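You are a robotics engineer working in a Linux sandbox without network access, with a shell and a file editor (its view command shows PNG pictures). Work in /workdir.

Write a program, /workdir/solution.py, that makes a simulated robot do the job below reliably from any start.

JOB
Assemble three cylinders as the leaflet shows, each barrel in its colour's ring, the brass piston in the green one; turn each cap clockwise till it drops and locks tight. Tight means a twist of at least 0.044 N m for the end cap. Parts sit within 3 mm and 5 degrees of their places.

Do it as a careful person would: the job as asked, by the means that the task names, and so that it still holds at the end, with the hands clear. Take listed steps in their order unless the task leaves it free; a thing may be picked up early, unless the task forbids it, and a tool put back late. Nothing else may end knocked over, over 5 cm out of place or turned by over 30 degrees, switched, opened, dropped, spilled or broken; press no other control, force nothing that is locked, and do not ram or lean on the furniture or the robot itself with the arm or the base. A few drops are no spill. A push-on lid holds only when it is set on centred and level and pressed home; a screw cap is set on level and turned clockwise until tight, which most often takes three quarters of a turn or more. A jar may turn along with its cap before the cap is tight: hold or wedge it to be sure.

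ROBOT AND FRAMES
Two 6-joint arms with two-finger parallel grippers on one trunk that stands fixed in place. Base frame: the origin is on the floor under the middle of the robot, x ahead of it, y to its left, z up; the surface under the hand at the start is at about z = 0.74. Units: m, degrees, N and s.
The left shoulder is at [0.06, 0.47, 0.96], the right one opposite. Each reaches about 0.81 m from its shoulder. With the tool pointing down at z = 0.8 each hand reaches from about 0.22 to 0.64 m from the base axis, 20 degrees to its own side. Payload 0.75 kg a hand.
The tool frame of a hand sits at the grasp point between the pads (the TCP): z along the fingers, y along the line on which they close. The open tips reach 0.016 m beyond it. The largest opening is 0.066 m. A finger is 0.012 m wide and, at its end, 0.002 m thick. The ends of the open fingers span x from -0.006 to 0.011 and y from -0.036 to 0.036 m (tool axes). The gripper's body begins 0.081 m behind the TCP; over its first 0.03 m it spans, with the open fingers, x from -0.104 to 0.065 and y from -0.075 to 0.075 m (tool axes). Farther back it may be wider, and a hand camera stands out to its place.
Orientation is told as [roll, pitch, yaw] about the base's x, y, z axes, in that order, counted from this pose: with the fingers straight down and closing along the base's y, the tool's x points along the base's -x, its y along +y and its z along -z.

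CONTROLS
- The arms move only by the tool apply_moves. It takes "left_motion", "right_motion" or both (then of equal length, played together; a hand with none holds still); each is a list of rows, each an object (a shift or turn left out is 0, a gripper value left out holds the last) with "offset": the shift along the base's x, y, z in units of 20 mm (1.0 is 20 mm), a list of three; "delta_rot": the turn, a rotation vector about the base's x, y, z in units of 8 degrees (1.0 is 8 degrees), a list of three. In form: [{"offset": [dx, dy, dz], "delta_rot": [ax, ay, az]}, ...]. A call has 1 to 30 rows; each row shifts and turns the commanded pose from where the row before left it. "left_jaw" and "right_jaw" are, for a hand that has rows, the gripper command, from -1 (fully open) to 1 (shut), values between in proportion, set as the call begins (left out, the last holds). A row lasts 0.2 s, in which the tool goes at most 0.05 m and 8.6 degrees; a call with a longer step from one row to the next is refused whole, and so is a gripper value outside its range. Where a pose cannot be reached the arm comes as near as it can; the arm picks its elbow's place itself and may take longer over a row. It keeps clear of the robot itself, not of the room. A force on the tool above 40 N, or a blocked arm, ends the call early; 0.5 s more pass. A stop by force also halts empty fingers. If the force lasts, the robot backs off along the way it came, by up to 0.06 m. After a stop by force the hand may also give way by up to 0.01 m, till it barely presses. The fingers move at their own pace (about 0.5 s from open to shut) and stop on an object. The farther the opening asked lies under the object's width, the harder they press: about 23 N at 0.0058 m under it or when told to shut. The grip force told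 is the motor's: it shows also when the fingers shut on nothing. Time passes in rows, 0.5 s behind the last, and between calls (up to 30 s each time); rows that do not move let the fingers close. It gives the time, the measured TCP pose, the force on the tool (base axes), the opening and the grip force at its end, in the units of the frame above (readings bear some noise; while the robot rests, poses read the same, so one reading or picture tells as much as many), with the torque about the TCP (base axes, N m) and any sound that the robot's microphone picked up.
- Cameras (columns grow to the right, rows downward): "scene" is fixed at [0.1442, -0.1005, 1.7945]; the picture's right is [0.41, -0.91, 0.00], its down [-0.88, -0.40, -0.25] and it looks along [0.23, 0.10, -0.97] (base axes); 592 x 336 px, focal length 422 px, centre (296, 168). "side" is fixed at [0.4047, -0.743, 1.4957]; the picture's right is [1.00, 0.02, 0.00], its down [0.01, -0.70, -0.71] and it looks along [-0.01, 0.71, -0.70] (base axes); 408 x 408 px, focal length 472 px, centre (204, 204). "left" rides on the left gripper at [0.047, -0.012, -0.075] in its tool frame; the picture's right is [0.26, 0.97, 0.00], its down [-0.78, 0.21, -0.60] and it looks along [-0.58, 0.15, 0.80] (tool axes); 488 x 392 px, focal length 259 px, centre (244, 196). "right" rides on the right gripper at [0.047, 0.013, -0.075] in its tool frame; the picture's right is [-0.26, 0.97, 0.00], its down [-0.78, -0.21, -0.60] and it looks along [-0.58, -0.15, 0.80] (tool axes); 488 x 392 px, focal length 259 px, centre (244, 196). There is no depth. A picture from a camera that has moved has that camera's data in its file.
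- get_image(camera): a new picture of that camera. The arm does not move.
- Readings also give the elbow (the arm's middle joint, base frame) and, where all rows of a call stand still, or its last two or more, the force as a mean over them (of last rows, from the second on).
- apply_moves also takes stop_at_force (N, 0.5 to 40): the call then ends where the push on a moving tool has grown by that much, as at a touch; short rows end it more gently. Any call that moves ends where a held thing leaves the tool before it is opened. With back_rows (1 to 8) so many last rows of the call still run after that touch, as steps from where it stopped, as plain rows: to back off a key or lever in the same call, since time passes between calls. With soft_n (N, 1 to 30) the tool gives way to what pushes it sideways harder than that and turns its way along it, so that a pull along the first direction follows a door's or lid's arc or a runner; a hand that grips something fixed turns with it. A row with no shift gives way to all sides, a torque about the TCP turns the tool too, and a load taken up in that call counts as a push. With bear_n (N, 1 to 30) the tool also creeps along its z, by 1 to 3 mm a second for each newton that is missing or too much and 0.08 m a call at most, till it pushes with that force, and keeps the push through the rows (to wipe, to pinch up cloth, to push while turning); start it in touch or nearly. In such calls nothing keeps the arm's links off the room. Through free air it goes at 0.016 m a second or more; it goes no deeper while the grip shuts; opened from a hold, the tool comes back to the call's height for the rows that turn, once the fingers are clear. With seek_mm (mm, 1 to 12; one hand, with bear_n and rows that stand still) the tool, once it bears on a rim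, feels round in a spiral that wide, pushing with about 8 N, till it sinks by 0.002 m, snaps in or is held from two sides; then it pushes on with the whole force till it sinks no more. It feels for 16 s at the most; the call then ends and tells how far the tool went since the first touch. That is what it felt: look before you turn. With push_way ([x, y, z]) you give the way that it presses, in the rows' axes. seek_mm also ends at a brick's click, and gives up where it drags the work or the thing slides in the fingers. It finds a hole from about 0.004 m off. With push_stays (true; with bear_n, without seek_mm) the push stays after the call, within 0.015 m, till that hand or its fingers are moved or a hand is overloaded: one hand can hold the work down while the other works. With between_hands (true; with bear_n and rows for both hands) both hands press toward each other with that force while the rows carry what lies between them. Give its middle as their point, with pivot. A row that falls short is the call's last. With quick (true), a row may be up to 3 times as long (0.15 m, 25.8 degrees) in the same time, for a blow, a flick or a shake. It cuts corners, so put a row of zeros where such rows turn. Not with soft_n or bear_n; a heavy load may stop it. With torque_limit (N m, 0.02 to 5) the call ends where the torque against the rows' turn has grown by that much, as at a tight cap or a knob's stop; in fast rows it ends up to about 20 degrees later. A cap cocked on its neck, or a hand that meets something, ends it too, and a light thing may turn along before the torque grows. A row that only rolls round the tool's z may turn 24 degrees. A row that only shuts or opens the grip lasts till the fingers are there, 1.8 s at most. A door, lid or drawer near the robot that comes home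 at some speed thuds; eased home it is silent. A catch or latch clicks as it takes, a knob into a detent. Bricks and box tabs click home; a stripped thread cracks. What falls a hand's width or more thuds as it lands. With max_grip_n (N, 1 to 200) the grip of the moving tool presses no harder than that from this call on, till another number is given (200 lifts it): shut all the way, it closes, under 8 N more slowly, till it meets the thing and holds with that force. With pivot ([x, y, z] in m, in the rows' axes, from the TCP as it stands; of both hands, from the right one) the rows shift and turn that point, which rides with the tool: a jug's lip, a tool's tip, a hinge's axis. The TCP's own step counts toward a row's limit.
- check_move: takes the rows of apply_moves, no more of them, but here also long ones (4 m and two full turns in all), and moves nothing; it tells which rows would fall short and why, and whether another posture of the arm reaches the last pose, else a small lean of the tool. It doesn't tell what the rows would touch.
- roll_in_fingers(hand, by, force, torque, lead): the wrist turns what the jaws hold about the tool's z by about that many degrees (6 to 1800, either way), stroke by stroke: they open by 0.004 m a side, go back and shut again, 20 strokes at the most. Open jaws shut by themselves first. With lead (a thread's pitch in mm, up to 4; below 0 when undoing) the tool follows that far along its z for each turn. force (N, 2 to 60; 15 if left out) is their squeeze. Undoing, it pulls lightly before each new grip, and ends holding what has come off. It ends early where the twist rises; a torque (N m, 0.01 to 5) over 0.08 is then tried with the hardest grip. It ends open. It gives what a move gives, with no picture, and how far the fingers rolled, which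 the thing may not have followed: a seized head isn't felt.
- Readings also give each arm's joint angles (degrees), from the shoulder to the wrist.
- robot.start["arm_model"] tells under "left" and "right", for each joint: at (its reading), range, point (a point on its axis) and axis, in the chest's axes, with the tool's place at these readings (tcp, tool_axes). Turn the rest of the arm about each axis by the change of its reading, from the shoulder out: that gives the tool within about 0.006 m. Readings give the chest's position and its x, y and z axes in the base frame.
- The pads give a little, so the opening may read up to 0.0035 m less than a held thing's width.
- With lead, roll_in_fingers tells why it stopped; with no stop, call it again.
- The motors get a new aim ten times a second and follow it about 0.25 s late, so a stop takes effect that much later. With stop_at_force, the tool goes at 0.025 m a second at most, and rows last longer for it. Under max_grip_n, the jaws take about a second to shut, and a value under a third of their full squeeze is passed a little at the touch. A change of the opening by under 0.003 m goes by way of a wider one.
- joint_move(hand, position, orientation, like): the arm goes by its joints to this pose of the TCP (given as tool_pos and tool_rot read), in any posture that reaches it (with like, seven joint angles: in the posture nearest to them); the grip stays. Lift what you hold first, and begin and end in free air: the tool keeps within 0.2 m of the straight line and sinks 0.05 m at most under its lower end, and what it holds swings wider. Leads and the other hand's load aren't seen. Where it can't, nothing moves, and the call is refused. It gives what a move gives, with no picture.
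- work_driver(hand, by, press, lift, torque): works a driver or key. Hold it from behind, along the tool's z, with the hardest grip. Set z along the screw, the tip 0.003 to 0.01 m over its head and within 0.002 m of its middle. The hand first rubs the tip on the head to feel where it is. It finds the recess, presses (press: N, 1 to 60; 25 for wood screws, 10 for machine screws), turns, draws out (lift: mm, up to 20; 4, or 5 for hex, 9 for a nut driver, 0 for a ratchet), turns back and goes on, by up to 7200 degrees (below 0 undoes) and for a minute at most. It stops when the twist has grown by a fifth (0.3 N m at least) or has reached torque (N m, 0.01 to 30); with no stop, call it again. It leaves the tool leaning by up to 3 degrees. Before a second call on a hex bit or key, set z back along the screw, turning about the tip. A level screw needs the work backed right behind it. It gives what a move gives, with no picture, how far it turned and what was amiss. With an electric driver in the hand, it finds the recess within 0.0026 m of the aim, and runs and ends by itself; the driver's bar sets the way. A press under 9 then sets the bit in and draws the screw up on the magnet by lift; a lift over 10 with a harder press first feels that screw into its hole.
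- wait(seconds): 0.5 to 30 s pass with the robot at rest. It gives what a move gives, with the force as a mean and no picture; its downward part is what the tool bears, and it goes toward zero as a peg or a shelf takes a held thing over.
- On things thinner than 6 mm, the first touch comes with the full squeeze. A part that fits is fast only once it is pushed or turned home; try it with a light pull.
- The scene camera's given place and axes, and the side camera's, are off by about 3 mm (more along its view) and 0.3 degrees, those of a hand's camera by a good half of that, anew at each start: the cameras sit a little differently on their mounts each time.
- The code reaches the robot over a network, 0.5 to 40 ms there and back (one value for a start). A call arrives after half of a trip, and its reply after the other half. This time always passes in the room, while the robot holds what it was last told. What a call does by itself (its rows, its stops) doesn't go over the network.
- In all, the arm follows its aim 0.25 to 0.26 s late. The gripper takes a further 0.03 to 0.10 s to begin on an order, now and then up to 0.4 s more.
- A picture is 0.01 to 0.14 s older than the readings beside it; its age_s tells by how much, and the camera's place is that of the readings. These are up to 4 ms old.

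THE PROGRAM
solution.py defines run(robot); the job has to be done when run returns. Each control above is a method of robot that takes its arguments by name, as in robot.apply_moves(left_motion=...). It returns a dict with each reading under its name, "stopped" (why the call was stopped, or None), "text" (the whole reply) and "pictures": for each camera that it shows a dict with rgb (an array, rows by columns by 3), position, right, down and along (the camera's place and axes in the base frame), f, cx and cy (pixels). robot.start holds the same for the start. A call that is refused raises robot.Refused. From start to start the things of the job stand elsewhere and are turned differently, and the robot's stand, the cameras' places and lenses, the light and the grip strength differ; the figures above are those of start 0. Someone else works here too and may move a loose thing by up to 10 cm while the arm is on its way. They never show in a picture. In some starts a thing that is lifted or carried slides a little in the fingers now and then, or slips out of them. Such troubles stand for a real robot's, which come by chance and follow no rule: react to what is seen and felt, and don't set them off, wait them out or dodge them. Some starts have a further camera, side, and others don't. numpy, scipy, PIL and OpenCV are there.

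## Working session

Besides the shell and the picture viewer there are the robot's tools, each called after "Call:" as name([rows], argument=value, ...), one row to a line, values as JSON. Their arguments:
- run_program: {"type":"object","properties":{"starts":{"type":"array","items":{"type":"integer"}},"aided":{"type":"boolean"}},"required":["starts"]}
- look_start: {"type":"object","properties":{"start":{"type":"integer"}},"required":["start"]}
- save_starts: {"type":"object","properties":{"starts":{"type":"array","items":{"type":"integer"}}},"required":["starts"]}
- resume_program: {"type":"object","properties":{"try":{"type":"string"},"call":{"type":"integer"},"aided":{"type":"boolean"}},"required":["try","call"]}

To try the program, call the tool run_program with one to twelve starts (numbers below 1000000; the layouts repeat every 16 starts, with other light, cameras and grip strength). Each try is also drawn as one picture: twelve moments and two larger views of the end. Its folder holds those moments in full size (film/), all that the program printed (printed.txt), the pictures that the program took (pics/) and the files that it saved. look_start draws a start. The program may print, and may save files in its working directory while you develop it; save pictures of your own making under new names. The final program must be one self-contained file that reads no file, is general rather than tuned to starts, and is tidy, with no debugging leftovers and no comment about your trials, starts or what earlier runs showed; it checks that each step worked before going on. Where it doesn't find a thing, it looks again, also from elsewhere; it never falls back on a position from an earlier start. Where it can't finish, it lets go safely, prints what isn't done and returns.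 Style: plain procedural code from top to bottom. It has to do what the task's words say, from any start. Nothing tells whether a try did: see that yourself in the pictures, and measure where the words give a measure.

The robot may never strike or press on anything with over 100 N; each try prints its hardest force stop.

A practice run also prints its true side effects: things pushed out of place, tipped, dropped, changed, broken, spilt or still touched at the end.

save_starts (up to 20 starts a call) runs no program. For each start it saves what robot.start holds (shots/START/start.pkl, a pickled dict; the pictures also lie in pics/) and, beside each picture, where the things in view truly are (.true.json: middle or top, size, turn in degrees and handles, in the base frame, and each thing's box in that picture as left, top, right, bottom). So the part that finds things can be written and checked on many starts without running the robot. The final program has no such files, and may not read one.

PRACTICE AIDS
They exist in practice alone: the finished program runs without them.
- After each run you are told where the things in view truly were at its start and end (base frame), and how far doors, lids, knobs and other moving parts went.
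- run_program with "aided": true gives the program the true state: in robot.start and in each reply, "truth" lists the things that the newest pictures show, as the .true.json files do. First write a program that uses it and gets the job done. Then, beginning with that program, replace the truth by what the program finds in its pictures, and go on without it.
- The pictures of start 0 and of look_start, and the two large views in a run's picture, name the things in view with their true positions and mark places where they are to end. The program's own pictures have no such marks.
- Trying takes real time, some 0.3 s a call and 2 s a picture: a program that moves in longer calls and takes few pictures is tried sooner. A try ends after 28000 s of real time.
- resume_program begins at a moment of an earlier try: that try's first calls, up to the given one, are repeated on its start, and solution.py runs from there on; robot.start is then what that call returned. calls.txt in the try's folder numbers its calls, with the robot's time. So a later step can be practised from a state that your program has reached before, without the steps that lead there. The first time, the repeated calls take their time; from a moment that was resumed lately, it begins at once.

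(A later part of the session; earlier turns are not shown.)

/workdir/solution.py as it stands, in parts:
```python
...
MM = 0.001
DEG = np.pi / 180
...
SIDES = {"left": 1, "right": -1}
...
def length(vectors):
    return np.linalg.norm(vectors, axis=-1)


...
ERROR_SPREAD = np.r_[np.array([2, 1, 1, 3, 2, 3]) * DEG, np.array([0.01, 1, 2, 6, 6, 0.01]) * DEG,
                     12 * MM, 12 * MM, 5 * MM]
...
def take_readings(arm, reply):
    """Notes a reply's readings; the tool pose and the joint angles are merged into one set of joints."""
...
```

```bash
cd /workdir/dev && for f in t91.py t92.py t93.py t94.py t82.py t81.py; do echo "== $f"; cat $f; done | cut -c1-230
```

```text
== t91.py
from L import *
import re
for d in sorted(sum([glob.glob('/workdir/runs/%s*'%a) for a in sys.argv[1:]],[])):
    r=d.split('/')[-1]; D=load(r); txt=open(d+'/dbg.txt').read()
    B=[t for t in all_truth(D,'wide-bore barrel') if abs(t['centre'][2]-.766)<.0006]
    if not B: continue
    for ring,f in (('yellow',max),('white',min)):
        m=re.search(r'\[(\d+)\] STEP cap '+ring,txt)
        if not m: continue
        y=f(t['centre'][1] for t in B[-60:]); c=np.round(np.median([t['centre'][:2] for t in B[-60:] if abs(t['centre'][1]-y)<.01],0),2)
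        seq=[]
        for i,l in enumerate(D['log']):
            if isinstance(l[2],str) or i<int(m[1])-5: continue
            for t in l[2].get('truth',[]):
                o=np.round((np.array(t['centre'][:2])-c)*1000).astype(int)
                if t['name']=='coil spring' and length(o)<6 and (not seq or tuple(o)!=seq[-1][1:]): seq.append((i+1,*o))
        if seq and max(np.hypot(s[1]-seq[0][1],s[2]-seq[0][2]) for s in seq)>1.5 or (seq and np.hypot(*seq[-1][1:])>2.5):
            ev=[(int(a),b) for a,b in re.findall(r'\[(\d+)\] +(lower|NOTE n|twist|NOTE again)',txt) if seq[0][0]<int(a)<int(m[1])+125]
            print(r[-6:],ring,' '.join('%d:(%d,%d)'%s for s in seq),'|',' '.join('%d%s'%(a,b[-1]) for a,b in ev))
== t92.py
from L import *
for a in sys.argv[1:]:
    r,lo,hi,x,y=a.split(','); D=load(r); c=np.array([float(x),float(y),.754]); print('==',r)
    for i in range(int(lo),int(hi)+1):
        n,k,R=D['log'][i-1]; h='left' if 'left_motion' in k or k.get('camera')=='left' else 'right'
        s=''
        for nm in ('wide-bore barrel','large piston','coil spring','end cap'):
            for t in R.get('truth',[]):
                o=(np.array(t['centre'])-c)*1000
                if t['name']==nm and length(o[:2])<8: s+=' %s(%d,%d,%d y%d t%d)'%(nm.split()[-1][0],*np.round(o),t['yaw'],t['tilt'])
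        print(i,len(k.get(h+'_motion',[])),'%s'%k.get('max_grip_n',''),'w%.1f'%(R[h+'_grip_width']*1000),np.round(R[h+'_force']).astype(int),s,R.get('sound') or '')
== t93.py
from L import *
import re
from collections import defaultdict
G=defaultdict(list)
for d in sorted(sum([glob.glob('/workdir/runs/%s*'%a) for a in sys.argv[1:]],[])):
    r=d.split('/')[-1]; D=load(r); LG=D['log']
    def st(i,c=None):
        T=[] if isinstance(LG[i][2],str) else LG[i][2].get('truth',[])
        return {t['name'].split()[-1]:t for t in T if length(np.array(t['centre'][:2])-c)<.008}
    for i,(n,k,R) in enumerate(LG):
        if n!='apply_moves' or k.get('max_grip_n')!=3: continue
        h='left' if 'left_motion' in k else 'right'
        B=[t for t in R['truth'] if 'barrel' in t['name']]
        if not B: continue
        c=np.array(min(B,key=lambda t:length(np.array(t['centre'][:2])-R[h+'_tool_pos'][:2]))['centre'][:2])
        j=next(j for j in range(i,len(LG)) if LG[j][1].get('max_grip_n')==200)
        a,b=st(i-1,c),st(j+1,c)
        if 'cap' not in a or 'cap' not in b: continue
        z=lambda s:round(s['cap']['centre'][2]*1000-754)
        sh=round(float(length(np.array(a['spring']['centre'][:2])-b['spring']['centre'][:2])*1000),1) if 'spring' in a and 'spring' in b and 'wide' in a['barrel']['name'] else None
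        G[(([n['v'] for n in D['notes'] if n['tag']=='variant' and n['call']<i] or [0])[-1],'nudge' if len(k[h+'_motion'])==8 else 'set',z(a),z(b))].append((sh,a['cap']['tilt']))
for k in sorted(G): print(k,len(G[k]),'tilt %.1f'%np.mean([x[1] for x in G[k]]),sorted(x[0] for x in G[k] if x[0] is not None))
== t94.py
from L import *
out=[]
for d in sorted(sum([glob.glob('/workdir/runs/%s*'%a) for a in sys.argv[1:]],[])):
    if not os.path.exists(d+'/log.pkl'): continue
    r=d.split('/')[-1]; D=load(r); S={}
    for l in D['log']:
        T=[] if isinstance(l[2],str) else l[2].get('truth',[])
        for b in T:
            if b['name']=='wide-bore barrel' and abs(b['centre'][2]-.7665)<.001:
                s={t['name'].split()[-1]:t for t in T if length(np.array(t['centre'][:2])-b['centre'][:2])<.008}
                if len(s)==4 and s['cap']['centre'][2]<.7805:
                    c=np.round(b['centre'][:2],2); p=np.array(s['spring']['centre'][:2])
                    S.setdefault(tuple(c),{})[b['yaw']]=[length(p-q)*1000 for q in (c,b['centre'][:2],s['piston']['centre'][:2])]+[length(c-b['centre'][:2])*1000]
    for c,v in S.items():
        if len(v)>=8:
            a=np.array(list(v.values())); out.append((*np.sqrt(np.maximum((a**2).mean(0)-[1/6,1/3,1/3,0],0)),len(v),r))
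out.sort(key=lambda x:-x[1]); print(len(out))
for o in out[:22]: print('jig %.2f barrel %.2f piston %.2f | b-jig %.2f n%d %s'%o)
== t82.py
import sys; A=sys.argv[1:]
exec(open('t79.py').read().split('ims=[]')[0])
T=np.linspace(0,4.5,91); OLD=L.COIL
NEW=np.column_stack([7*np.cos(2*np.pi*T),7*np.sin(2*np.pi*T),np.interp(T,[0,.7,3.8,4.5],[.4,.9,15.1,15.6])])*MM
R=[]
for d in sorted(sum([glob.glob('/workdir/runs/%s*'%a) for a in A],[])):
    r=d.split('/')[-1]; D=load(r)
    for n in D['notes']:
        if n['tag']!='examine' or n['fits'][0][0] not in FALLEN or n['call']>700: continue
        k,p=n['fits'][0]; v=noteview(r,n); t=[t for kk,q,t in truth_parts(D,n['view']['call']) if kk==k and length(q[:2]-p[:2,3])<.015]
        tilt=t[0]['tilt'] if t else -1; P=np.r_[p[:2,3],TABLE if p[2,3]<.75 else p[2,3]]; row=[list(FALLEN).index(k),tilt]
        for L.COIL in (OLD,NEW)[k!='spring':]:
            part=dict(kind=k,pose=frame(P),score=0); examine(v,part,6*MM); row+=[part['score'],lean(part['pose'])/DEG]*(1+(k!='spring'))
        row.append(locate_fallen(v,k,P,8*MM)[1]); R.append(row)
R=np.array(R)
for i,k in enumerate(FALLEN):
    a=R[(R[:,0]==i)&(R[:,1]>=0)&(R[:,1]<5)]; print(k,len(a),'old',np.percentile(a[:,2],[0,10,50]),'new',np.percentile(a[:,4],[0,10,50]),'lying',np.percentile(a[:,6],[50,90,100]),'diff',(a[:,6]-a[:,4]).max())
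print(R[(R[:,1]<0)|(R[:,1]>=5)])
== t81.py
exec(open('t80.py').read().split('sheet(ims')[0])
R=[]
for N,e,h,z0 in itertools.product((4.5,4.75,5,5.25),(.6,.8,1),(.3,.7,1.1),(0.4,)):
    T=np.linspace(0,N,101)
    L.COIL=np.column_stack([7*np.cos(2*np.pi*T),7*np.sin(2*np.pi*T),np.interp(T,[0,e,N-e,N],[z0,z0+h,16-z0-h,16-z0])])*MM
    s=[locate_fallen(v,'spring',P,10*MM)[1] for v,P,_ in V[:2]]; R.append((sum(s),N,e,h,z0,np.round(s,2)))
for r in sorted(R,key=lambda r:-r[0])[:6]: print(r)
```

```bash
cd /workdir && cat > dev/probe_end.py <<'EOF'
import numpy as np


def run(robot):
    seen = {}
    replies = [robot.start]
    for camera in ("scene", "side", "left", "right"):
        try:
            replies.append(robot.get_image(camera=camera))
        except robot.Refused:
            pass
    for reply in replies:
        for t in reply.get("truth") or []:
            if t["name"].split()[-1] in ("spring", "piston", "barrel", "cap"):
                seen[t["name"], round(t["centre"][1], 2)] = t
    for y in sorted({k[1] for k in seen}):
        row = sorted((t for k, t in seen.items() if k[1] == y), key=lambda t: t["centre"][2])
        c = np.round(row[0]["centre"][:2], 2)
        print(c, " ".join("%s(%d,%d,%d t%d y%d)" % (t["name"][:6], *np.round((t["centre"] - np.r_[c, 0]) * 1000), t["tilt"], t["yaw"]) for t in row))
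EOF
cp dev/probe_end.py solution.py
```

```text
(no output)
```

Call:
resume_program(try="070_start700809", call=781, aided=true)

```text
start 700809: the program ran to its end; ended at 1014 s after 4 calls; force stops 0; side effects: none; picture: runs/072_start700809/film.png
truly, at the start (base frame, m): wide-bore barrel middle [0.598, 0.338, 0.752], turned -121.0 degrees; large piston middle [0.293, -0.039, 0.751], turned -56.0 degrees; coil spring middle [0.392, -0.13, 0.748], turned 160.0 degrees; narrow-bore barrel middle [0.36, -0.017, 0.752], turned -39.0 degrees; small piston middle [0.566, -0.073, 0.751], turned -62.0 degrees; coil spring middle [0.54, -0.029, 0.748], turned -175.0 degrees; wide-bore barrel middle [0.381, 0.094, 0.752], turned -7.0 degrees; large piston middle [0.449, -0.17, 0.754], turned -148.0 degrees; coil spring middle [0.59, -0.147, 0.748], turned 107.0 degrees; end cap middle [0.364, -0.19, 0.764], turned -114.0 degrees; end cap middle [0.341, -0.243, 0.764], turned -79.0 degrees; end cap middle [0.318, -0.297, 0.764], turned -44.0 degrees; cap stand middle [0.341, -0.243, 0.752], turned -114.0 degrees; small parts tray middle [0.52, -0.275, 0.744], turned -90.0 degrees; red tape gun middle [0.459, 0.469, 0.769], turned 10.0 degrees; leaflet middle [0.731, -0.134, 0.873], turned -95.0 degrees
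truly, at the end (base frame, m): wide-bore barrel middle [0.471, 0.05, 0.766], turned 76.0 degrees; narrow-bore barrel middle [0.47, -0.03, 0.766], turned -176.0 degrees; wide-bore barrel middle [0.47, -0.111, 0.766], turned -168.0 degrees; end cap middle [0.47, -0.03, 0.779], turned -63.0 degrees; end cap middle [0.471, 0.05, 0.779], turned -168.0 degrees; end cap middle [0.47, -0.111, 0.779], turned 75.0 degrees; red tape gun middle [0.459, 0.469, 0.769], turned 10.0 degrees; black lead middle [0.378, -0.525, 0.743]; black plug middle [0.505, -0.501, 0.746], turned -90.0 degrees; black plug middle [0.505, -0.549, 0.746], turned -90.0 degrees; cap stand middle [0.34, -0.244, 0.752], turned -113.0 degrees; small parts tray middle [0.52, -0.275, 0.744], turned -90.0 degrees; blue lead middle [0.378, -0.675, 0.743]; blue plug middle [0.505, -0.651, 0.746], turned -90.0 degrees; brown carton right bottom flap middle [0.363, 0.7, 0.744], turned to -0.0 degrees (shut 90.0, open 0.0); brown carton right wall middle [0.445, 0.7, 0.744], turned to 2.0 degrees (shut 90.0, open 0.0)
truly, parts that move: brown carton right wall turns from 90 (shut) to 0 (open) degrees: 2 at the start, 2 to 2 on the way, 2 at the end; brown carton right bottom flap turns from 90 (shut) to 0 (open) degrees: -0 at the start, -0 to -0 on the way, -0 at the end
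[ 0.47 -0.11] wide-b(0,-1,766 t0 y-168) large (-1,-1,767 t0 y72) coil s(-1,-3,769 t0 y-26) end ca(0,-1,779 t0 y75)
[ 0.47 -0.03] narrow(0,0,766 t0 y-176) small (1,1,767 t0 y-176) coil s(0,0,769 t0 y64) end ca(0,0,779 t0 y-63)
[0.47 0.05] wide-b(1,0,766 t0 y76) large (1,0,767 t0 y174) coil s(1,-1,769 t0 y156) end ca(1,0,779 t0 y-168)
```

Call:
resume_program(try="070_start701011", call=781, aided=true)

```text
start 701011: the program ran to its end; ended at 1000 s after 4 calls; force stops 0; side effects: none; picture: runs/073_start701011/film.png
truly, at the start (base frame, m): wide-bore barrel middle [0.271, 0.23, 0.752], turned -122.0 degrees; large piston middle [0.285, -0.163, 0.751], turned 89.0 degrees; coil spring middle [0.301, -0.027, 0.748], turned -106.0 degrees; narrow-bore barrel middle [0.358, 0.161, 0.752], turned -130.0 degrees; small piston middle [0.653, -0.324, 0.751], turned -165.0 degrees; coil spring middle [0.469, -0.134, 0.748], turned 21.0 degrees; wide-bore barrel middle [0.512, -0.033, 0.752], turned 161.0 degrees; large piston middle [0.234, -0.198, 0.751], turned 130.0 degrees; coil spring middle [0.504, -0.228, 0.748], turned 5.0 degrees; end cap middle [0.315, -0.223, 0.764], turned -76.0 degrees; end cap middle [0.329, -0.279, 0.764], turned -41.0 degrees; end cap middle [0.342, -0.335, 0.764], turned -6.0 degrees; cap stand middle [0.329, -0.279, 0.752], turned -76.0 degrees; small parts tray middle [0.47, -0.325, 0.744], turned -90.0 degrees; leaflet middle [0.706, -0.033, 0.873], turned -92.0 degrees; red tape gun middle [0.409, 0.419, 0.769], turned 10.0 degrees
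truly, at the end (base frame, m): wide-bore barrel middle [0.42, 0.0, 0.766], turned -15.0 degrees; narrow-bore barrel middle [0.42, -0.079, 0.766], turned -71.0 degrees; wide-bore barrel middle [0.42, -0.159, 0.766], turned -5.0 degrees; end cap middle [0.42, -0.159, 0.779], turned 118.0 degrees; end cap middle [0.42, -0.079, 0.779], turned 165.0 degrees; end cap middle [0.42, 0.0, 0.779], turned -10.0 degrees; red tape gun middle [0.409, 0.419, 0.769], turned 10.0 degrees; black plug middle [0.455, -0.551, 0.746], turned -90.0 degrees; black lead middle [0.328, -0.575, 0.743]; small parts tray middle [0.47, -0.325, 0.744], turned -90.0 degrees; cap stand middle [0.328, -0.279, 0.752], turned -76.0 degrees; black plug middle [0.455, -0.599, 0.746], turned -90.0 degrees; brown carton right wall middle [0.395, 0.65, 0.744], turned to 2.0 degrees (shut 90.0, open 0.0); brown carton right bottom flap middle [0.313, 0.65, 0.744], turned to -0.0 degrees (shut 90.0, open 0.0); brown carton right top flap middle [0.477, 0.65, 0.744], turned to -0.0 degrees (shut 90.0, open 0.0); brown carton back wall middle [0.395, 0.685, 0.751], turned to 178.0 degrees (shut 90.0, open 0.0)
truly, parts that move: brown carton right wall turns from 90 (shut) to 0 (open) degrees: 2 at the start, 2 to 2 on the way, 2 at the end; brown carton right bottom flap turns from 90 (shut) to 0 (open) degrees: -0 at the start, -0 to -0 on the way, -0 at the end; brown carton right top flap turns from 90 (shut) to 0 (open) degrees: -0 at the start, -0 to -0 on the way, -0 at the end; brown carton back wall turns from 90 (shut) to 0 (open) degrees: 178 at the start, 178 to 178 on the way, 178 at the end
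[ 0.42 -0.16] wide-b(0,1,766 t0 y-5) large (1,1,767 t0 y14) coil s(2,2,769 t0 y-99) end ca(0,1,779 t0 y118)
[ 0.42 -0.08] narrow(0,1,766 t0 y-71) small (1,1,767 t0 y77) coil s(0,0,769 t0 y133) end ca(0,1,779 t0 y165)
[0.42 0.  ] wide-b(0,0,766 t0 y-15) large (1,-1,767 t0 y19) coil s(1,-2,769 t0 y-59) end ca(0,0,779 t0 y-10)
```

Call:
resume_program(try="070_start700203", call=814, aided=true)

```text
start 700203: the program ran to its end; ended at 1084 s after 4 calls; force stops 0; side effects: none; picture: runs/074_start700203/film.png
truly, at the start (base frame, m): wide-bore barrel middle [0.601, 0.026, 0.752], turned -43.0 degrees; large piston middle [0.364, 0.081, 0.751], turned -100.0 degrees; coil spring middle [0.479, -0.068, 0.748], turned -14.0 degrees; narrow-bore barrel middle [0.433, 0.115, 0.752], turned 66.0 degrees; small piston middle [0.68, -0.235, 0.751], turned 164.0 degrees; coil spring middle [0.584, 0.095, 0.748], turned -136.0 degrees; wide-bore barrel middle [0.598, 0.235, 0.752], turned -15.0 degrees; large piston middle [0.408, -0.043, 0.751], turned -13.0 degrees; coil spring middle [0.597, -0.042, 0.748], turned -123.0 degrees; end cap middle [0.426, -0.104, 0.764], turned -91.0 degrees; end cap middle [0.424, -0.162, 0.764], turned -56.0 degrees; end cap middle [0.423, -0.22, 0.764], turned -21.0 degrees; cap stand middle [0.424, -0.162, 0.752], turned -91.0 degrees; small parts tray middle [0.57, -0.175, 0.744], turned -90.0 degrees; black lead middle [0.428, -0.425, 0.743]; black plug middle [0.555, -0.401, 0.746], turned -90.0 degrees
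truly, at the end (base frame, m): wide-bore barrel middle [0.52, 0.15, 0.766], turned -105.0 degrees; narrow-bore barrel middle [0.52, 0.07, 0.766], turned 31.0 degrees; wide-bore barrel middle [0.52, -0.01, 0.766], turned -91.0 degrees; end cap middle [0.52, 0.15, 0.779], turned 127.0 degrees; end cap middle [0.52, -0.01, 0.779], turned -89.0 degrees; end cap middle [0.52, 0.07, 0.779], turned -82.0 degrees; black lead middle [0.428, -0.425, 0.743]; blue lead middle [0.428, -0.575, 0.743]; black plug middle [0.555, -0.449, 0.746], turned -90.0 degrees; black plug middle [0.555, -0.401, 0.746], turned -90.0 degrees; red tape gun middle [0.509, 0.569, 0.769], turned 10.0 degrees; blue plug middle [0.555, -0.551, 0.746], turned -90.0 degrees; blue plug middle [0.555, -0.599, 0.746], turned -90.0 degrees; cap stand middle [0.423, -0.162, 0.752], turned -91.0 degrees; small parts tray middle [0.57, -0.175, 0.744], turned -90.0 degrees
[ 0.52 -0.01] wide-b(0,0,766 t0 y-91) large (0,-1,767 t0 y-48) coil s(1,-1,769 t0 y-166) end ca(0,0,779 t0 y-89)
[0.52 0.07] narrow(0,0,766 t0 y31) small (0,0,767 t0 y87) coil s(0,0,769 t0 y-83) end ca(0,0,779 t0 y-82)
[0.52 0.15] wide-b(0,0,766 t0 y-105) large (1,0,767 t0 y162) coil s(2,0,769 t0 y89) end ca(0,0,779 t0 y127)
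```

Call:
resume_program(try="070_start700708", call=749, aided=true)

```text
start 700708: the program ran to its end; ended at 1012 s after 4 calls; force stops 0; side effects: none; picture: runs/075_start700708/film.png
truly, at the start (base frame, m): wide-bore barrel middle [0.533, -0.058, 0.752], turned 108.0 degrees; large piston middle [0.415, 0.05, 0.751], turned 60.0 degrees; coil spring middle [0.514, -0.135, 0.748], turned -40.0 degrees; narrow-bore barrel middle [0.38, 0.294, 0.752], turned -123.0 degrees; small piston middle [0.336, -0.002, 0.751], turned 100.0 degrees; coil spring middle [0.594, -0.172, 0.75], turned 30.0 degrees; wide-bore barrel middle [0.387, 0.206, 0.752], turned -31.0 degrees; large piston middle [0.419, -0.099, 0.751], turned 39.0 degrees; coil spring middle [0.293, -0.125, 0.748], turned -6.0 degrees; end cap middle [0.389, -0.167, 0.764], turned -76.0 degrees; end cap middle [0.403, -0.223, 0.764], turned -41.0 degrees; end cap middle [0.417, -0.279, 0.764], turned -6.0 degrees; red tape gun middle [0.459, 0.519, 0.769], turned 10.0 degrees; cap stand middle [0.403, -0.223, 0.752], turned -76.0 degrees; small parts tray middle [0.528, -0.239, 0.744], turned -95.0 degrees; leaflet middle [0.748, 0.045, 0.873], turned -93.0 degrees
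truly, at the end (base frame, m): wide-bore barrel middle [0.471, 0.1, 0.766], turned 15.0 degrees; narrow-bore barrel middle [0.47, 0.02, 0.766], turned -123.0 degrees; wide-bore barrel middle [0.47, -0.06, 0.766], turned -47.0 degrees; end cap middle [0.471, 0.1, 0.779], turned 13.0 degrees; end cap middle [0.47, -0.06, 0.779], turned -52.0 degrees; end cap middle [0.47, 0.02, 0.779], turned -4.0 degrees; black lead middle [0.378, -0.475, 0.743]; red tape gun middle [0.459, 0.519, 0.769], turned 10.0 degrees; black plug middle [0.505, -0.451, 0.746], turned -90.0 degrees; black plug middle [0.505, -0.499, 0.746], turned -90.0 degrees; blue lead middle [0.379, -0.625, 0.743]; blue plug middle [0.505, -0.601, 0.746], turned -90.0 degrees; cap stand middle [0.401, -0.224, 0.752], turned -77.0 degrees; small parts tray middle [0.528, -0.239, 0.744], turned -95.0 degrees; brown carton right bottom flap middle [0.363, 0.75, 0.744], turned to -0.0 degrees (shut 90.0, open 0.0); brown carton right wall middle [0.445, 0.75, 0.744], turned to 2.0 degrees (shut 90.0, open 0.0)
truly, parts that move: brown carton right wall turns from 90 (shut) to 0 (open) degrees: 2 at the start, 2 to 2 on the way, 2 at the end; brown carton right bottom flap turns from 90 (shut) to 0 (open) degrees: -0 at the start, -0 to -0 on the way, -0 at the end
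[ 0.47 -0.06] wide-b(0,0,766 t0 y-47) large (0,1,767 t0 y-90) coil s(1,2,769 t0 y-90) end ca(0,0,779 t0 y-52)
[0.47 0.02] narrow(0,0,766 t0 y-123) small (0,-1,767 t0 y-3) coil s(0,0,769 t0 y-174) end ca(0,0,779 t0 y-4)
[0.47 0.1 ] wide-b(1,0,766 t0 y15) large (1,0,767 t0 y-67) coil s(2,-1,769 t0 y-114) end ca(1,0,779 t0 y13)
```

Call:
resume_program(try="070_start700910", call=700, aided=true)

```text
start 700910: the program ran to its end; ended at 975 s after 4 calls; force stops 0; side effects: none; picture: runs/076_start700910/film.png
truly, at the start (base frame, m): wide-bore barrel middle [0.477, 0.202, 0.752], turned 64.0 degrees; large piston middle [0.28, 0.051, 0.751], turned 146.0 degrees; coil spring middle [0.303, -0.291, 0.748], turned 162.0 degrees; narrow-bore barrel middle [0.491, 0.126, 0.752], turned -34.0 degrees; small piston middle [0.604, -0.254, 0.751], turned -156.0 degrees; coil spring middle [0.284, -0.002, 0.748], turned -43.0 degrees; wide-bore barrel middle [0.345, 0.023, 0.752], turned 33.0 degrees; large piston middle [0.471, -0.067, 0.751], turned 82.0 degrees; coil spring middle [0.581, -0.315, 0.748], turned -4.0 degrees; end cap middle [0.362, -0.127, 0.764], turned -121.0 degrees; end cap middle [0.332, -0.177, 0.764], turned -86.0 degrees; end cap middle [0.303, -0.227, 0.764], turned -51.0 degrees; cap stand middle [0.332, -0.177, 0.752], turned -121.0 degrees; red tape gun middle [0.409, 0.519, 0.769], turned 10.0 degrees; small parts tray middle [0.47, -0.225, 0.744], turned -90.0 degrees; leaflet middle [0.667, -0.011, 0.873], turned -94.0 degrees
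truly, at the end (base frame, m): wide-bore barrel middle [0.42, 0.1, 0.766], turned -109.0 degrees; narrow-bore barrel middle [0.42, 0.02, 0.766], turned -174.0 degrees; wide-bore barrel middle [0.42, -0.06, 0.766], turned -116.0 degrees; end cap middle [0.42, 0.1, 0.779], turned 118.0 degrees; end cap middle [0.42, 0.02, 0.779], turned -51.0 degrees; end cap middle [0.42, -0.06, 0.779], turned 126.0 degrees; red tape gun middle [0.409, 0.519, 0.769], turned 10.0 degrees; black lead middle [0.328, -0.475, 0.743]; black plug middle [0.455, -0.451, 0.746], turned -90.0 degrees; black plug middle [0.455, -0.499, 0.746], turned -90.0 degrees; blue plug middle [0.455, -0.601, 0.746], turned -90.0 degrees; blue lead middle [0.328, -0.625, 0.743]; blue plug middle [0.455, -0.649, 0.746], turned -90.0 degrees; small parts tray middle [0.47, -0.225, 0.744], turned -90.0 degrees; cap stand middle [0.332, -0.177, 0.752], turned -121.0 degrees; brown carton right wall middle [0.395, 0.75, 0.744], turned to 2.0 degrees (shut 90.0, open 0.0)
truly, parts that move: brown carton right wall turns from 90 (shut) to 0 (open) degrees: 2 at the start, 2 to 2 on the way, 2 at the end
[ 0.42 -0.06] wide-b(0,0,766 t0 y-116) large (1,0,767 t0 y-42) coil s(-1,2,769 t0 y-97) end ca(0,0,779 t0 y126)
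[0.42 0.02] narrow(0,0,766 t0 y-174) small (0,0,767 t0 y121) coil s(-1,0,769 t0 y157) end ca(0,0,779 t0 y-51)
[0.42 0.1 ] wide-b(0,0,766 t0 y-109) large (0,1,767 t0 y4) coil s(1,0,769 t0 y175) end ca(0,0,779 t0 y118)
```

Call:
resume_program(try="070_start701112", call=681, aided=true)

```text
start 701112: the program ran to its end; ended at 907 s after 4 calls; force stops 0; side effects: none; picture: runs/077_start701112/film.png
truly, at the start (base frame, m): wide-bore barrel middle [0.428, 0.194, 0.752], turned -62.0 degrees; large piston middle [0.569, -0.061, 0.751], turned -128.0 degrees; coil spring middle [0.371, -0.024, 0.748], turned -176.0 degrees; narrow-bore barrel middle [0.382, 0.034, 0.752], turned 59.0 degrees; small piston middle [0.589, -0.159, 0.751], turned 53.0 degrees; coil spring middle [0.501, -0.172, 0.748], turned -50.0 degrees; wide-bore barrel middle [0.409, -0.087, 0.752], turned 164.0 degrees; large piston middle [0.54, -0.162, 0.751], turned 165.0 degrees; coil spring middle [0.438, -0.326, 0.748], turned -55.0 degrees; end cap middle [0.311, -0.188, 0.764], turned -69.0 degrees; end cap middle [0.332, -0.242, 0.764], turned -34.0 degrees; end cap middle [0.352, -0.297, 0.764], turned 1.0 degrees; cap stand middle [0.332, -0.242, 0.752], turned -69.0 degrees; small parts tray middle [0.52, -0.275, 0.744], turned -90.0 degrees
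truly, at the end (base frame, m): end cap middle [0.47, -0.11, 0.779], turned 136.0 degrees; end cap middle [0.471, -0.03, 0.779], turned -68.0 degrees; end cap middle [0.47, 0.05, 0.779], turned -88.0 degrees; red tape gun middle [0.459, 0.469, 0.769], turned 10.0 degrees; black lead middle [0.378, -0.525, 0.743]; black plug middle [0.505, -0.501, 0.746], turned -90.0 degrees; black plug middle [0.505, -0.549, 0.746], turned -90.0 degrees; cap stand middle [0.331, -0.243, 0.752], turned -69.0 degrees; small parts tray middle [0.52, -0.275, 0.744], turned -90.0 degrees; blue lead middle [0.378, -0.675, 0.743]; blue plug middle [0.505, -0.651, 0.746], turned -90.0 degrees; brown carton right bottom flap middle [0.363, 0.7, 0.744], turned to -0.0 degrees (shut 90.0, open 0.0); brown carton right wall middle [0.445, 0.7, 0.744], turned to 2.0 degrees (shut 90.0, open 0.0); brown carton back bottom flap middle [0.359, 0.735, 0.751], turned to 0.0 degrees (shut 90.0, open 0.0); blue plug middle [0.505, -0.699, 0.746], turned -90.0 degrees; brown carton back wall middle [0.445, 0.735, 0.751], turned to 178.0 degrees (shut 90.0, open 0.0)
truly, parts that move: brown carton right bottom flap turns from 90 (shut) to 0 (open) degrees: -0 at the start, -0 to -0 on the way, -0 at the end; brown carton right wall turns from 90 (shut) to 0 (open) degrees: 2 at the start, 2 to 2 on the way, 2 at the end; brown carton back bottom flap turns from 90 (shut) to 0 (open) degrees: 0 at the start, 0 to 0 on the way, 0 at the end; brown carton back wall turns from 90 (shut) to 0 (open) degrees: 178 at the start, 178 to 178 on the way, 178 at the end
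[ 0.47 -0.11] wide-b(0,0,766 t0 y3) large (0,0,767 t0 y39) coil s(-1,-1,769 t0 y-173) end ca(0,0,779 t0 y136)
[ 0.47 -0.03] narrow(1,0,766 t0 y-67) small (1,0,767 t0 y-65) coil s(1,0,769 t0 y-36) end ca(1,0,779 t0 y-68)
[0.47 0.05] wide-b(0,0,766 t0 y-87) large (0,0,767 t0 y106) coil s(-1,0,769 t0 y67) end ca(0,0,779 t0 y-88)
```

Call:
resume_program(try="070_start700001", call=813, aided=true)

```text
start 700001: the program ran to its end; ended at 1135 s after 4 calls; force stops 0; side effects: none; picture: runs/078_start700001/film.png
truly, at the start (base frame, m): wide-bore barrel middle [0.451, -0.089, 0.752], turned -165.0 degrees; large piston middle [0.382, -0.148, 0.751], turned 88.0 degrees; coil spring middle [0.585, 0.034, 0.748], turned -6.0 degrees; narrow-bore barrel middle [0.381, 0.039, 0.752], turned -120.0 degrees; small piston middle [0.734, -0.235, 0.751], turned 76.0 degrees; coil spring middle [0.5, -0.217, 0.75], turned -150.0 degrees; wide-bore barrel middle [0.42, 0.206, 0.752], turned 21.0 degrees; large piston middle [0.439, 0.032, 0.751], turned 10.0 degrees; coil spring middle [0.363, -0.276, 0.748], turned -123.0 degrees; end cap middle [0.433, -0.232, 0.764], turned -91.0 degrees; end cap middle [0.432, -0.29, 0.764], turned -56.0 degrees; end cap middle [0.431, -0.348, 0.764], turned -21.0 degrees; cap stand middle [0.432, -0.29, 0.752], turned -91.0 degrees; small parts tray middle [0.57, -0.325, 0.744], turned -90.0 degrees; red tape gun middle [0.509, 0.419, 0.769], turned 10.0 degrees; leaflet middle [0.75, 0.006, 0.873], turned -89.0 degrees
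truly, at the end (base frame, m): wide-bore barrel middle [0.52, -0.16, 0.766], turned 95.0 degrees; end cap middle [0.52, -0.16, 0.779], turned 99.0 degrees; end cap middle [0.52, 0.0, 0.779], turned 77.0 degrees; end cap middle [0.52, -0.08, 0.779], turned -31.0 degrees; red tape gun middle [0.509, 0.419, 0.769], turned 10.0 degrees; black lead middle [0.428, -0.575, 0.743]; cap stand middle [0.432, -0.291, 0.752], turned -90.0 degrees; black plug middle [0.555, -0.551, 0.746], turned -90.0 degrees; brown carton right bottom flap middle [0.413, 0.65, 0.744], turned to -0.0 degrees (shut 90.0, open 0.0); small parts tray middle [0.57, -0.325, 0.744], turned -90.0 degrees; black plug middle [0.555, -0.599, 0.746], turned -90.0 degrees; brown carton back bottom flap middle [0.409, 0.685, 0.751], turned to 0.0 degrees (shut 90.0, open 0.0); brown carton right wall middle [0.495, 0.65, 0.744], turned to 2.0 degrees (shut 90.0, open 0.0); brown carton back wall middle [0.495, 0.685, 0.751], turned to 178.0 degrees (shut 90.0, open 0.0); blue lead middle [0.428, -0.725, 0.743]; brown carton back top flap middle [0.581, 0.685, 0.751], turned to 0.0 degrees (shut 90.0, open 0.0)
truly, parts that move: brown carton back bottom flap turns from 90 (shut) to 0 (open) degrees: 0 at the start, 0 to 0 on the way, 0 at the end; brown carton right wall turns from 90 (shut) to 0 (open) degrees: 2 at the start, 2 to 2 on the way, 2 at the end; brown carton right bottom flap turns from 90 (shut) to 0 (open) degrees: -0 at the start, -0 to -0 on the way, -0 at the end; brown carton back wall turns from 90 (shut) to 0 (open) degrees: 178 at the start, 178 to 178 on the way, 178 at the end; brown carton back top flap turns from 90 (shut) to 0 (open) degrees: 0 at the start, 0 to 0 on the way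, 0 at the end
[ 0.52 -0.16] wide-b(0,0,766 t0 y95) large (0,1,767 t0 y-109) coil s(-1,0,769 t0 y72) end ca(0,0,779 t0 y99)
[ 0.52 -0.08] narrow(0,0,766 t0 y89) small (0,0,767 t0 y-86) coil s(0,-1,769 t0 y-151) end ca(0,0,779 t0 y-31)
[0.52 0.  ] wide-b(0,0,766 t0 y-168) large (0,0,767 t0 y-68) coil s(1,2,769 t0 y15) end ca(0,0,779 t0 y77)
```

Call:
resume_program(try="070_start700102", call=753, aided=true)

```text
start 700102: the program ran to its end; ended at 1023 s after 4 calls; force stops 0; side effects: none; picture: runs/079_start700102/film.png
truly, at the start (base frame, m): wide-bore barrel middle [0.586, -0.059, 0.752], turned 178.0 degrees; large piston middle [0.525, -0.108, 0.751], turned 75.0 degrees; coil spring middle [0.41, 0.045, 0.748], turned 141.0 degrees; narrow-bore barrel middle [0.308, -0.073, 0.752], turned -87.0 degrees; small piston middle [0.387, -0.298, 0.751], turned 52.0 degrees; coil spring middle [0.418, -0.175, 0.748], turned 9.0 degrees; wide-bore barrel middle [0.351, 0.045, 0.752], turned -71.0 degrees; large piston middle [0.723, -0.351, 0.751], turned -25.0 degrees; coil spring middle [0.419, -0.212, 0.748], turned 40.0 degrees; end cap middle [0.324, -0.173, 0.764], turned -101.0 degrees; end cap middle [0.313, -0.23, 0.764], turned -66.0 degrees; end cap middle [0.302, -0.287, 0.764], turned -31.0 degrees; cap stand middle [0.313, -0.23, 0.752], turned -101.0 degrees; small parts tray middle [0.52, -0.325, 0.744], turned -90.0 degrees; red tape gun middle [0.459, 0.419, 0.769], turned 10.0 degrees
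truly, at the end (base frame, m): wide-bore barrel middle [0.47, 0.0, 0.766], turned 164.0 degrees; narrow-bore barrel middle [0.47, -0.08, 0.766], turned 42.0 degrees; wide-bore barrel middle [0.47, -0.16, 0.766], turned 80.0 degrees; end cap middle [0.47, 0.0, 0.779], turned -78.0 degrees; end cap middle [0.47, -0.16, 0.779], turned -161.0 degrees; end cap middle [0.47, -0.08, 0.779], turned 41.0 degrees; red tape gun middle [0.459, 0.419, 0.769], turned 10.0 degrees; black lead middle [0.378, -0.575, 0.743]; black plug middle [0.505, -0.551, 0.746], turned -90.0 degrees; small parts tray middle [0.52, -0.325, 0.744], turned -90.0 degrees; black plug middle [0.505, -0.599, 0.746], turned -90.0 degrees; brown carton right bottom flap middle [0.363, 0.65, 0.744], turned to -0.0 degrees (shut 90.0, open 0.0); cap stand middle [0.312, -0.231, 0.752], turned -101.0 degrees; brown carton right wall middle [0.445, 0.65, 0.744], turned to 2.0 degrees (shut 90.0, open 0.0); brown carton back bottom flap middle [0.359, 0.685, 0.751], turned to 0.0 degrees (shut 90.0, open 0.0); brown carton back wall middle [0.445, 0.685, 0.751], turned to 178.0 degrees (shut 90.0, open 0.0)
truly, parts that move: brown carton right bottom flap turns from 90 (shut) to 0 (open) degrees: -0 at the start, -0 to -0 on the way, -0 at the end; brown carton right wall turns from 90 (shut) to 0 (open) degrees: 2 at the start, 2 to 2 on the way, 2 at the end; brown carton back bottom flap turns from 90 (shut) to 0 (open) degrees: 0 at the start, 0 to 0 on the way, 0 at the end; brown carton back wall turns from 90 (shut) to 0 (open) degrees: 178 at the start, 178 to 178 on the way, 178 at the end
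[ 0.47 -0.16] wide-b(0,0,766 t0 y80) large (0,0,767 t0 y173) coil s(-1,0,769 t0 y-118) end ca(0,0,779 t0 y-161)
[ 0.47 -0.08] narrow(0,0,766 t0 y42) small (0,0,767 t0 y-120) coil s(0,0,769 t0 y2) end ca(0,0,779 t0 y41)
[0.47 0.  ] wide-b(0,0,766 t0 y164) large (0,-1,767 t0 y48) coil s(0,-2,769 t0 y153) end ca(0,0,779 t0 y-78)
```

```bash
cd /workdir && cp solution_070.py solution.py; for r in 700506 700809 701011; do echo == $r; tail -n 45 runs/070_start$r/calls.txt | awk '{printf "%s:%s:%s ", $1,$2,substr($4,1,1)}'; echo; done; sed -n 1600,1632p solution.py; for f in new_arm drive true_pose take_readings glide tip_pose; do grep -n "^def $f" -A 34 solution.py | awk 'NR>1 && /def /{exit} {print}' | cut -d- -f2-; done
```

```text
== 700506
820:1060.7:a 821:1061.8:a 822:1063.0:a 823:1067.7:a 824:1067.8:g 825:1069.6:a 826:1070.3:a 827:1071.1:a 828:1071.8:a 829:1072.5:a 830:1073.9:a 831:1075.8:a 832:1077.0:a 833:1078.3:a 834:1079.4:a 835:1080.6:a 836:1081.7:a 837:1082.8:a 838:1084.0:a 839:1085.3:a 840:1086.5:a 841:1087.8:a 842:1090.0:a 843:1094.7:a 844:1094.7:g 845:1096.5:a 846:1098.1:a 847:1100.0:a 848:1101.2:a 849:1102.3:a 850:1103.4:a 851:1104.6:a 852:1105.7:a 853:1106.9:a 854:1108.0:a 855:1109.1:a 856:1110.3:a 857:1111.6:a 858:1113.8:a 859:1116.2:a 860:1116.2:g 861:1117.1:a 862:1118.8:a 863:1121.2:a 864:1125.3:a 
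== 700809
737:947.5:a 738:948.7:a 739:949.8:a 740:951.0:a 741:952.1:a 742:953.2:a 743:954.4:a 744:959.1:a 745:959.1:g 746:960.7:a 747:962.2:a 748:964.2:a 749:965.3:a 750:966.4:a 751:967.6:a 752:968.7:a 753:969.8:a 754:971.0:a 755:972.1:a 756:973.2:a 757:974.5:a 758:975.8:a 759:977.7:a 760:982.5:a 761:982.5:g 762:984.3:a 763:985.8:a 764:987.8:a 765:988.9:a 766:990.1:a 767:991.5:a 768:992.6:a 769:993.7:a 770:995.0:a 771:996.1:a 772:997.2:a 773:998.5:a 774:999.9:a 775:1001.8:a 776:1004.3:a 777:1004.3:g 778:1005.2:a 779:1007.0:a 780:1009.3:a 781:1013.5:a 
== 701011
737:935.4:a 738:936.5:a 739:937.6:a 740:938.8:a 741:943.5:a 742:943.5:g 743:945.4:a 744:946.1:a 745:946.8:a 746:947.5:a 747:949.1:a 748:951.0:a 749:952.1:a 750:953.3:a 751:954.4:a 752:955.5:a 753:956.7:a 754:957.8:a 755:958.9:a 756:960.1:a 757:961.2:a 758:962.5:a 759:964.7:a 760:969.4:a 761:969.4:g 762:971.2:a 763:972.8:a 764:974.7:a 765:975.9:a 766:977.0:a 767:978.1:a 768:979.2:a 769:980.4:a 770:981.5:a 771:982.6:a 772:984.0:a 773:985.1:a 774:986.4:a 775:988.6:a 776:991.0:a 777:991.0:g 778:991.9:a 779:993.7:a 780:996.0:a 781:1000.3:a 

# ---------------------------------------------------------------- checking the fit, and locking the caps

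# A part is home when its rim is less than this far above its place; a cap is tight at this twist, in N m.
FLUSH, TIGHT = 1.9 * MM, 0.06
# The fingertips' height over the jig's plate for a nudge, in millimetres.
NUDGE_HEIGHTS = {"barrel": 18, "piston": 30, "spring": 28, "cap": 26.5}
PRESS = 20.0
# The openings at which both fingertips stand on a cap, and on a spring.
PRESS_OPENING, SLIDE_OPENING = 25 * MM, 11.5 * MM
# A spring has play in a wide bore; farther than this from its middle, it is slid there.
CENTRED = 1.5 * MM
STROKE = np.arange(0, 91, 10) * DEG


def plan_stroke(world, top):
    """The arm, tilt and first yaw that suit best for turning a cap clockwise."""
    boxes = obstacles(world, but=top)
    costs = np.array([[[strain(arm, tip_pose(top, yaw, tilt), PRESS_OPENING, boxes) + 3 * abs(tilt)
                        for yaw in YAWS] for tilt in TILTS] for arm in world["arms"]])
    costs = np.max([np.roll(costs, k, 2) for k in range(len(STROKE))], 0)
    return cheapest(world, costs)


def stroke(arm, poses, push):
    """Turns the hand through these poses; gives the twist about the vertical on the way to each."""
    twists = []
    for pose in poses[1:]:
        drive(arm, np.linspace(arm["aim"], joints_for(arm, pose), 4)[1:], rest=0, push=push)
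        twists.append(arm["reply"][arm["hand"] + "_torque"][2])
    return np.array(twists)


154:def new_arm(robot, hand):
    arm = {"robot": robot, "hand": hand, "errors": np.zeros(len(ERROR_SPREAD)), "sightings": [],
           "side": np.zeros(6), "wiggle": 1.2 * DEG, "held": None, "parked": False, "camera known": False,
           "shunned": [], "elbow slack": 0.0}
    take_readings(arm, robot.start)
    arm["aim"], arm["command"] = arm["q"], forward(hand, arm["q"])
    arm["mount"] = invert(forward(hand, arm["q"])) @ camera_pose(robot.start["pictures"][hand])
    return arm


236:def drive(arm, path, rest=2, push=0.0, **options):
    """Follows a list of joint readings, allowing for friction, while bearing down with push newtons."""
    rows = []
    for q, force in zip(within_range([arm["aim"], *path])[1:], np.broadcast_to(push, len(path))):
        arm["side"] = np.clip(arm["side"] + (q - arm["aim"]) / (0.1 * DEG), -1, 1)
        if force:
            arm["side"][1] = 1
        rows += rows_to(arm, balanced(q, force) + arm["side"] * PLAY)
        arm["aim"] = q
    send(arm, rows + [{}] * rest, **options)
    if abs(arm["q"] - arm["aim"])[:5].max() > 2.5 * DEG:
        arm["shunned"].append(arm["aim"])
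        hold_here(arm)
        raise RuntimeError("the arm has fallen short")


124:def true_pose(arm, q=None):
    """Where the tool truly is when its joints read q (by default, as they read now)."""
    q = arm["q"] if q is None else q
    return frame(arm["errors"][12:]) @ forward(arm["hand"], q + joint_error(arm, q))


164:def take_readings(arm, reply):
    """Notes a reply's readings; the tool pose and the joint angles are merged into one set of joints."""
    hand = arm["hand"]
    axes = Rotation.from_euler("xyz", reply[hand + "_tool_rot"], degrees=True).as_matrix() @ rot_y(np.pi)
    q = np.radians(np.delete(reply[hand + "_joint angles"], 2)) * JOINT_SIGNS[hand]
    weight = np.repeat([DEG / MM, 1], 3)
    miss = step_between(forward(hand, q), frame(reply[hand + "_tool_pos"], axes)) * weight
    system = np.vstack([jacobian(q) * weight[:, None], np.eye(6)])
    arm["q"] = q + np.linalg.lstsq(system, np.r_[miss, np.zeros(6)], rcond=None)[0]
    arm["opening"], arm["push"] = reply[hand + "_grip_width"], reply[hand + "_force"][2]
    arm["reply"] = reply


259:def glide(arm, goal, pace=10 * MM, **options):
    drive(arm, line(arm, true_pose(arm, arm["aim"]), goal, pace), **options)


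1286:def tip_pose(place, yaw, tilt, corners=TIPS):
    """The pose that has the lowest corners of the fingertips on either side of a place."""
    hand = hand_pose(np.zeros(3), yaw, tilt)
    tips = carry(hand, corners)
    return frame(place - tips[tips[:, 2] < tips[:, 2].min() + 0.5 * MM].mean(0)) @ hand
```

```bash
cd /workdir && cat > dev/probe_turn.py <<'EOF'


def run(robot):
    hand = min(SIDES, key=lambda h: robot.start[h + "_tool_pos"][2])
    arm = {"robot": robot, "hand": hand, "errors": np.zeros(len(ERROR_SPREAD)), "sightings": [],
           "side": np.zeros(6), "wiggle": 1.2 * DEG, "held": None, "parked": False, "camera known": False,
           "shunned": [], "elbow slack": 0.0}
    take_readings(arm, robot.start)
    c = None
    rows = []

    def record(reply):
        nonlocal c
        T = reply.get("truth") or []
        caps = [t for t in T if t["name"] == "end cap"]
        if c is None and caps:
            c = np.round(min(caps, key=lambda t: t["centre"][1])["centre"][:2], 2)
        s = {t["name"].split()[-1]: t for t in T if c is not None and length(np.array(t["centre"][:2]) - c) < .008}
        if len(s) == 4:
            rows.append([s["barrel"]["yaw"], s["spring"]["yaw"], s["cap"]["yaw"], *((s["spring"]["centre"][:2] - c) / MM), *((s["barrel"]["centre"][:2] - c) / MM)])

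    def go(rows_):
        reply = robot.apply_moves(**{hand + "_motion": rows_})
        return reply

    record(robot.get_image(camera=hand)); record(robot.get_image(camera="scene"))
    for k in range(3):
        go([{"offset": [0, 0, 0.25]}] * 10)
        record(robot.get_image(camera=hand))
        go([{"delta_rot": [0, 0, 1]}] * 10)
        go([{"offset": [0, 0, -0.125]}] * 20)
        for _ in range(20):
            record(go([{"delta_rot": [0, 0, -0.25]}] * 2))
    R = np.array(rows)
    np.save("rows.npy", R)
    print(hand, c, len(R), R[0].round(), R[-1].round())
    a = np.radians(R[:, 0] - R[0, 0])
    z = (R[:, 3] - R[:, 5] + 1j * (R[:, 4] - R[:, 6])) * np.exp(-1j * a)
    for part in np.array_split(z, 3):
        print("spring - barrel", np.round(part.mean(), 2), round(abs(part.mean()), 2))
    print("all", round(abs(z.mean()), 2), "+-", round(z.std() / np.sqrt(2 * len(z)), 2))
EOF
cat solution_070.py dev/probe_turn.py > solution.py
```

```text
(no output)
```

Call:
resume_program(try="070_start700506", call=856, aided=true)

```text
start 700506: the program ran to its end; ended at 1198 s after 74 calls; force stops 1, the hardest at 40 N; side effects: none; picture: runs/080_start700506/film.png
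truly, at the start (base frame, m): wide-bore barrel middle [0.537, 0.061, 0.752], turned 130.0 degrees; large piston middle [0.415, -0.14, 0.751], turned 113.0 degrees; coil spring middle [0.589, -0.24, 0.748], turned 28.0 degrees; narrow-bore barrel middle [0.372, 0.158, 0.752], turned -29.0 degrees; small piston middle [0.327, -0.111, 0.751], turned -144.0 degrees; coil spring middle [0.691, -0.235, 0.748], turned 41.0 degrees; wide-bore barrel middle [0.316, -0.06, 0.752], turned -8.0 degrees; large piston middle [0.517, -0.162, 0.751], turned -164.0 degrees; coil spring middle [0.545, -0.082, 0.748], turned 59.0 degrees; end cap middle [0.364, -0.197, 0.764], turned -110.0 degrees; end cap middle [0.344, -0.251, 0.764], turned -75.0 degrees; end cap middle [0.324, -0.306, 0.764], turned -40.0 degrees; cap stand middle [0.344, -0.251, 0.752], turned -110.0 degrees; small parts tray middle [0.52, -0.275, 0.744], turned -90.0 degrees
truly, at the end (base frame, m): wide-bore barrel middle [0.47, 0.05, 0.766], turned 2.0 degrees; large piston middle [0.47, 0.05, 0.767], turned 5.0 degrees; coil spring middle [0.47, -0.03, 0.769], turned -83.0 degrees; narrow-bore barrel middle [0.47, -0.03, 0.766], turned 52.0 degrees; small piston middle [0.47, -0.03, 0.767], turned -11.0 degrees; coil spring middle [0.471, -0.108, 0.769], turned -62.0 degrees; wide-bore barrel middle [0.47, -0.11, 0.766], turned 119.0 degrees; large piston middle [0.471, -0.109, 0.767], turned 54.0 degrees; end cap middle [0.47, -0.03, 0.779], turned -84.0 degrees; end cap middle [0.47, 0.05, 0.779], turned 0.0 degrees; end cap middle [0.47, -0.11, 0.779], turned 121.0 degrees; small parts tray middle [0.52, -0.275, 0.744], turned -90.0 degrees; cap stand middle [0.343, -0.252, 0.752], turned -110.0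 degrees; leaflet middle [0.73, 0.042, 0.873], turned -87.0 degrees; red tape gun middle [0.459, 0.469, 0.769], turned 10.0 degrees; brown carton right bottom flap middle [0.363, 0.7, 0.744], turned to -0.0 degrees (shut 90.0, open 0.0)
truly, parts that move: brown carton right bottom flap turns from 90 (shut) to 0 (open) degrees: -0 at the start, -0 to -0 on the way, -0 at the end
right [ 0.47 -0.11] 65 [127. -54. 128.   1.   3.   0.   0.] [119. -62. 121.   1.   2.   0.   0.]
spring - barrel (0.7+2.19j) 2.3
spring - barrel (0.71+2.12j) 2.24
spring - barrel (0.71+2.12j) 2.24
all 2.26 +- 0.02
```

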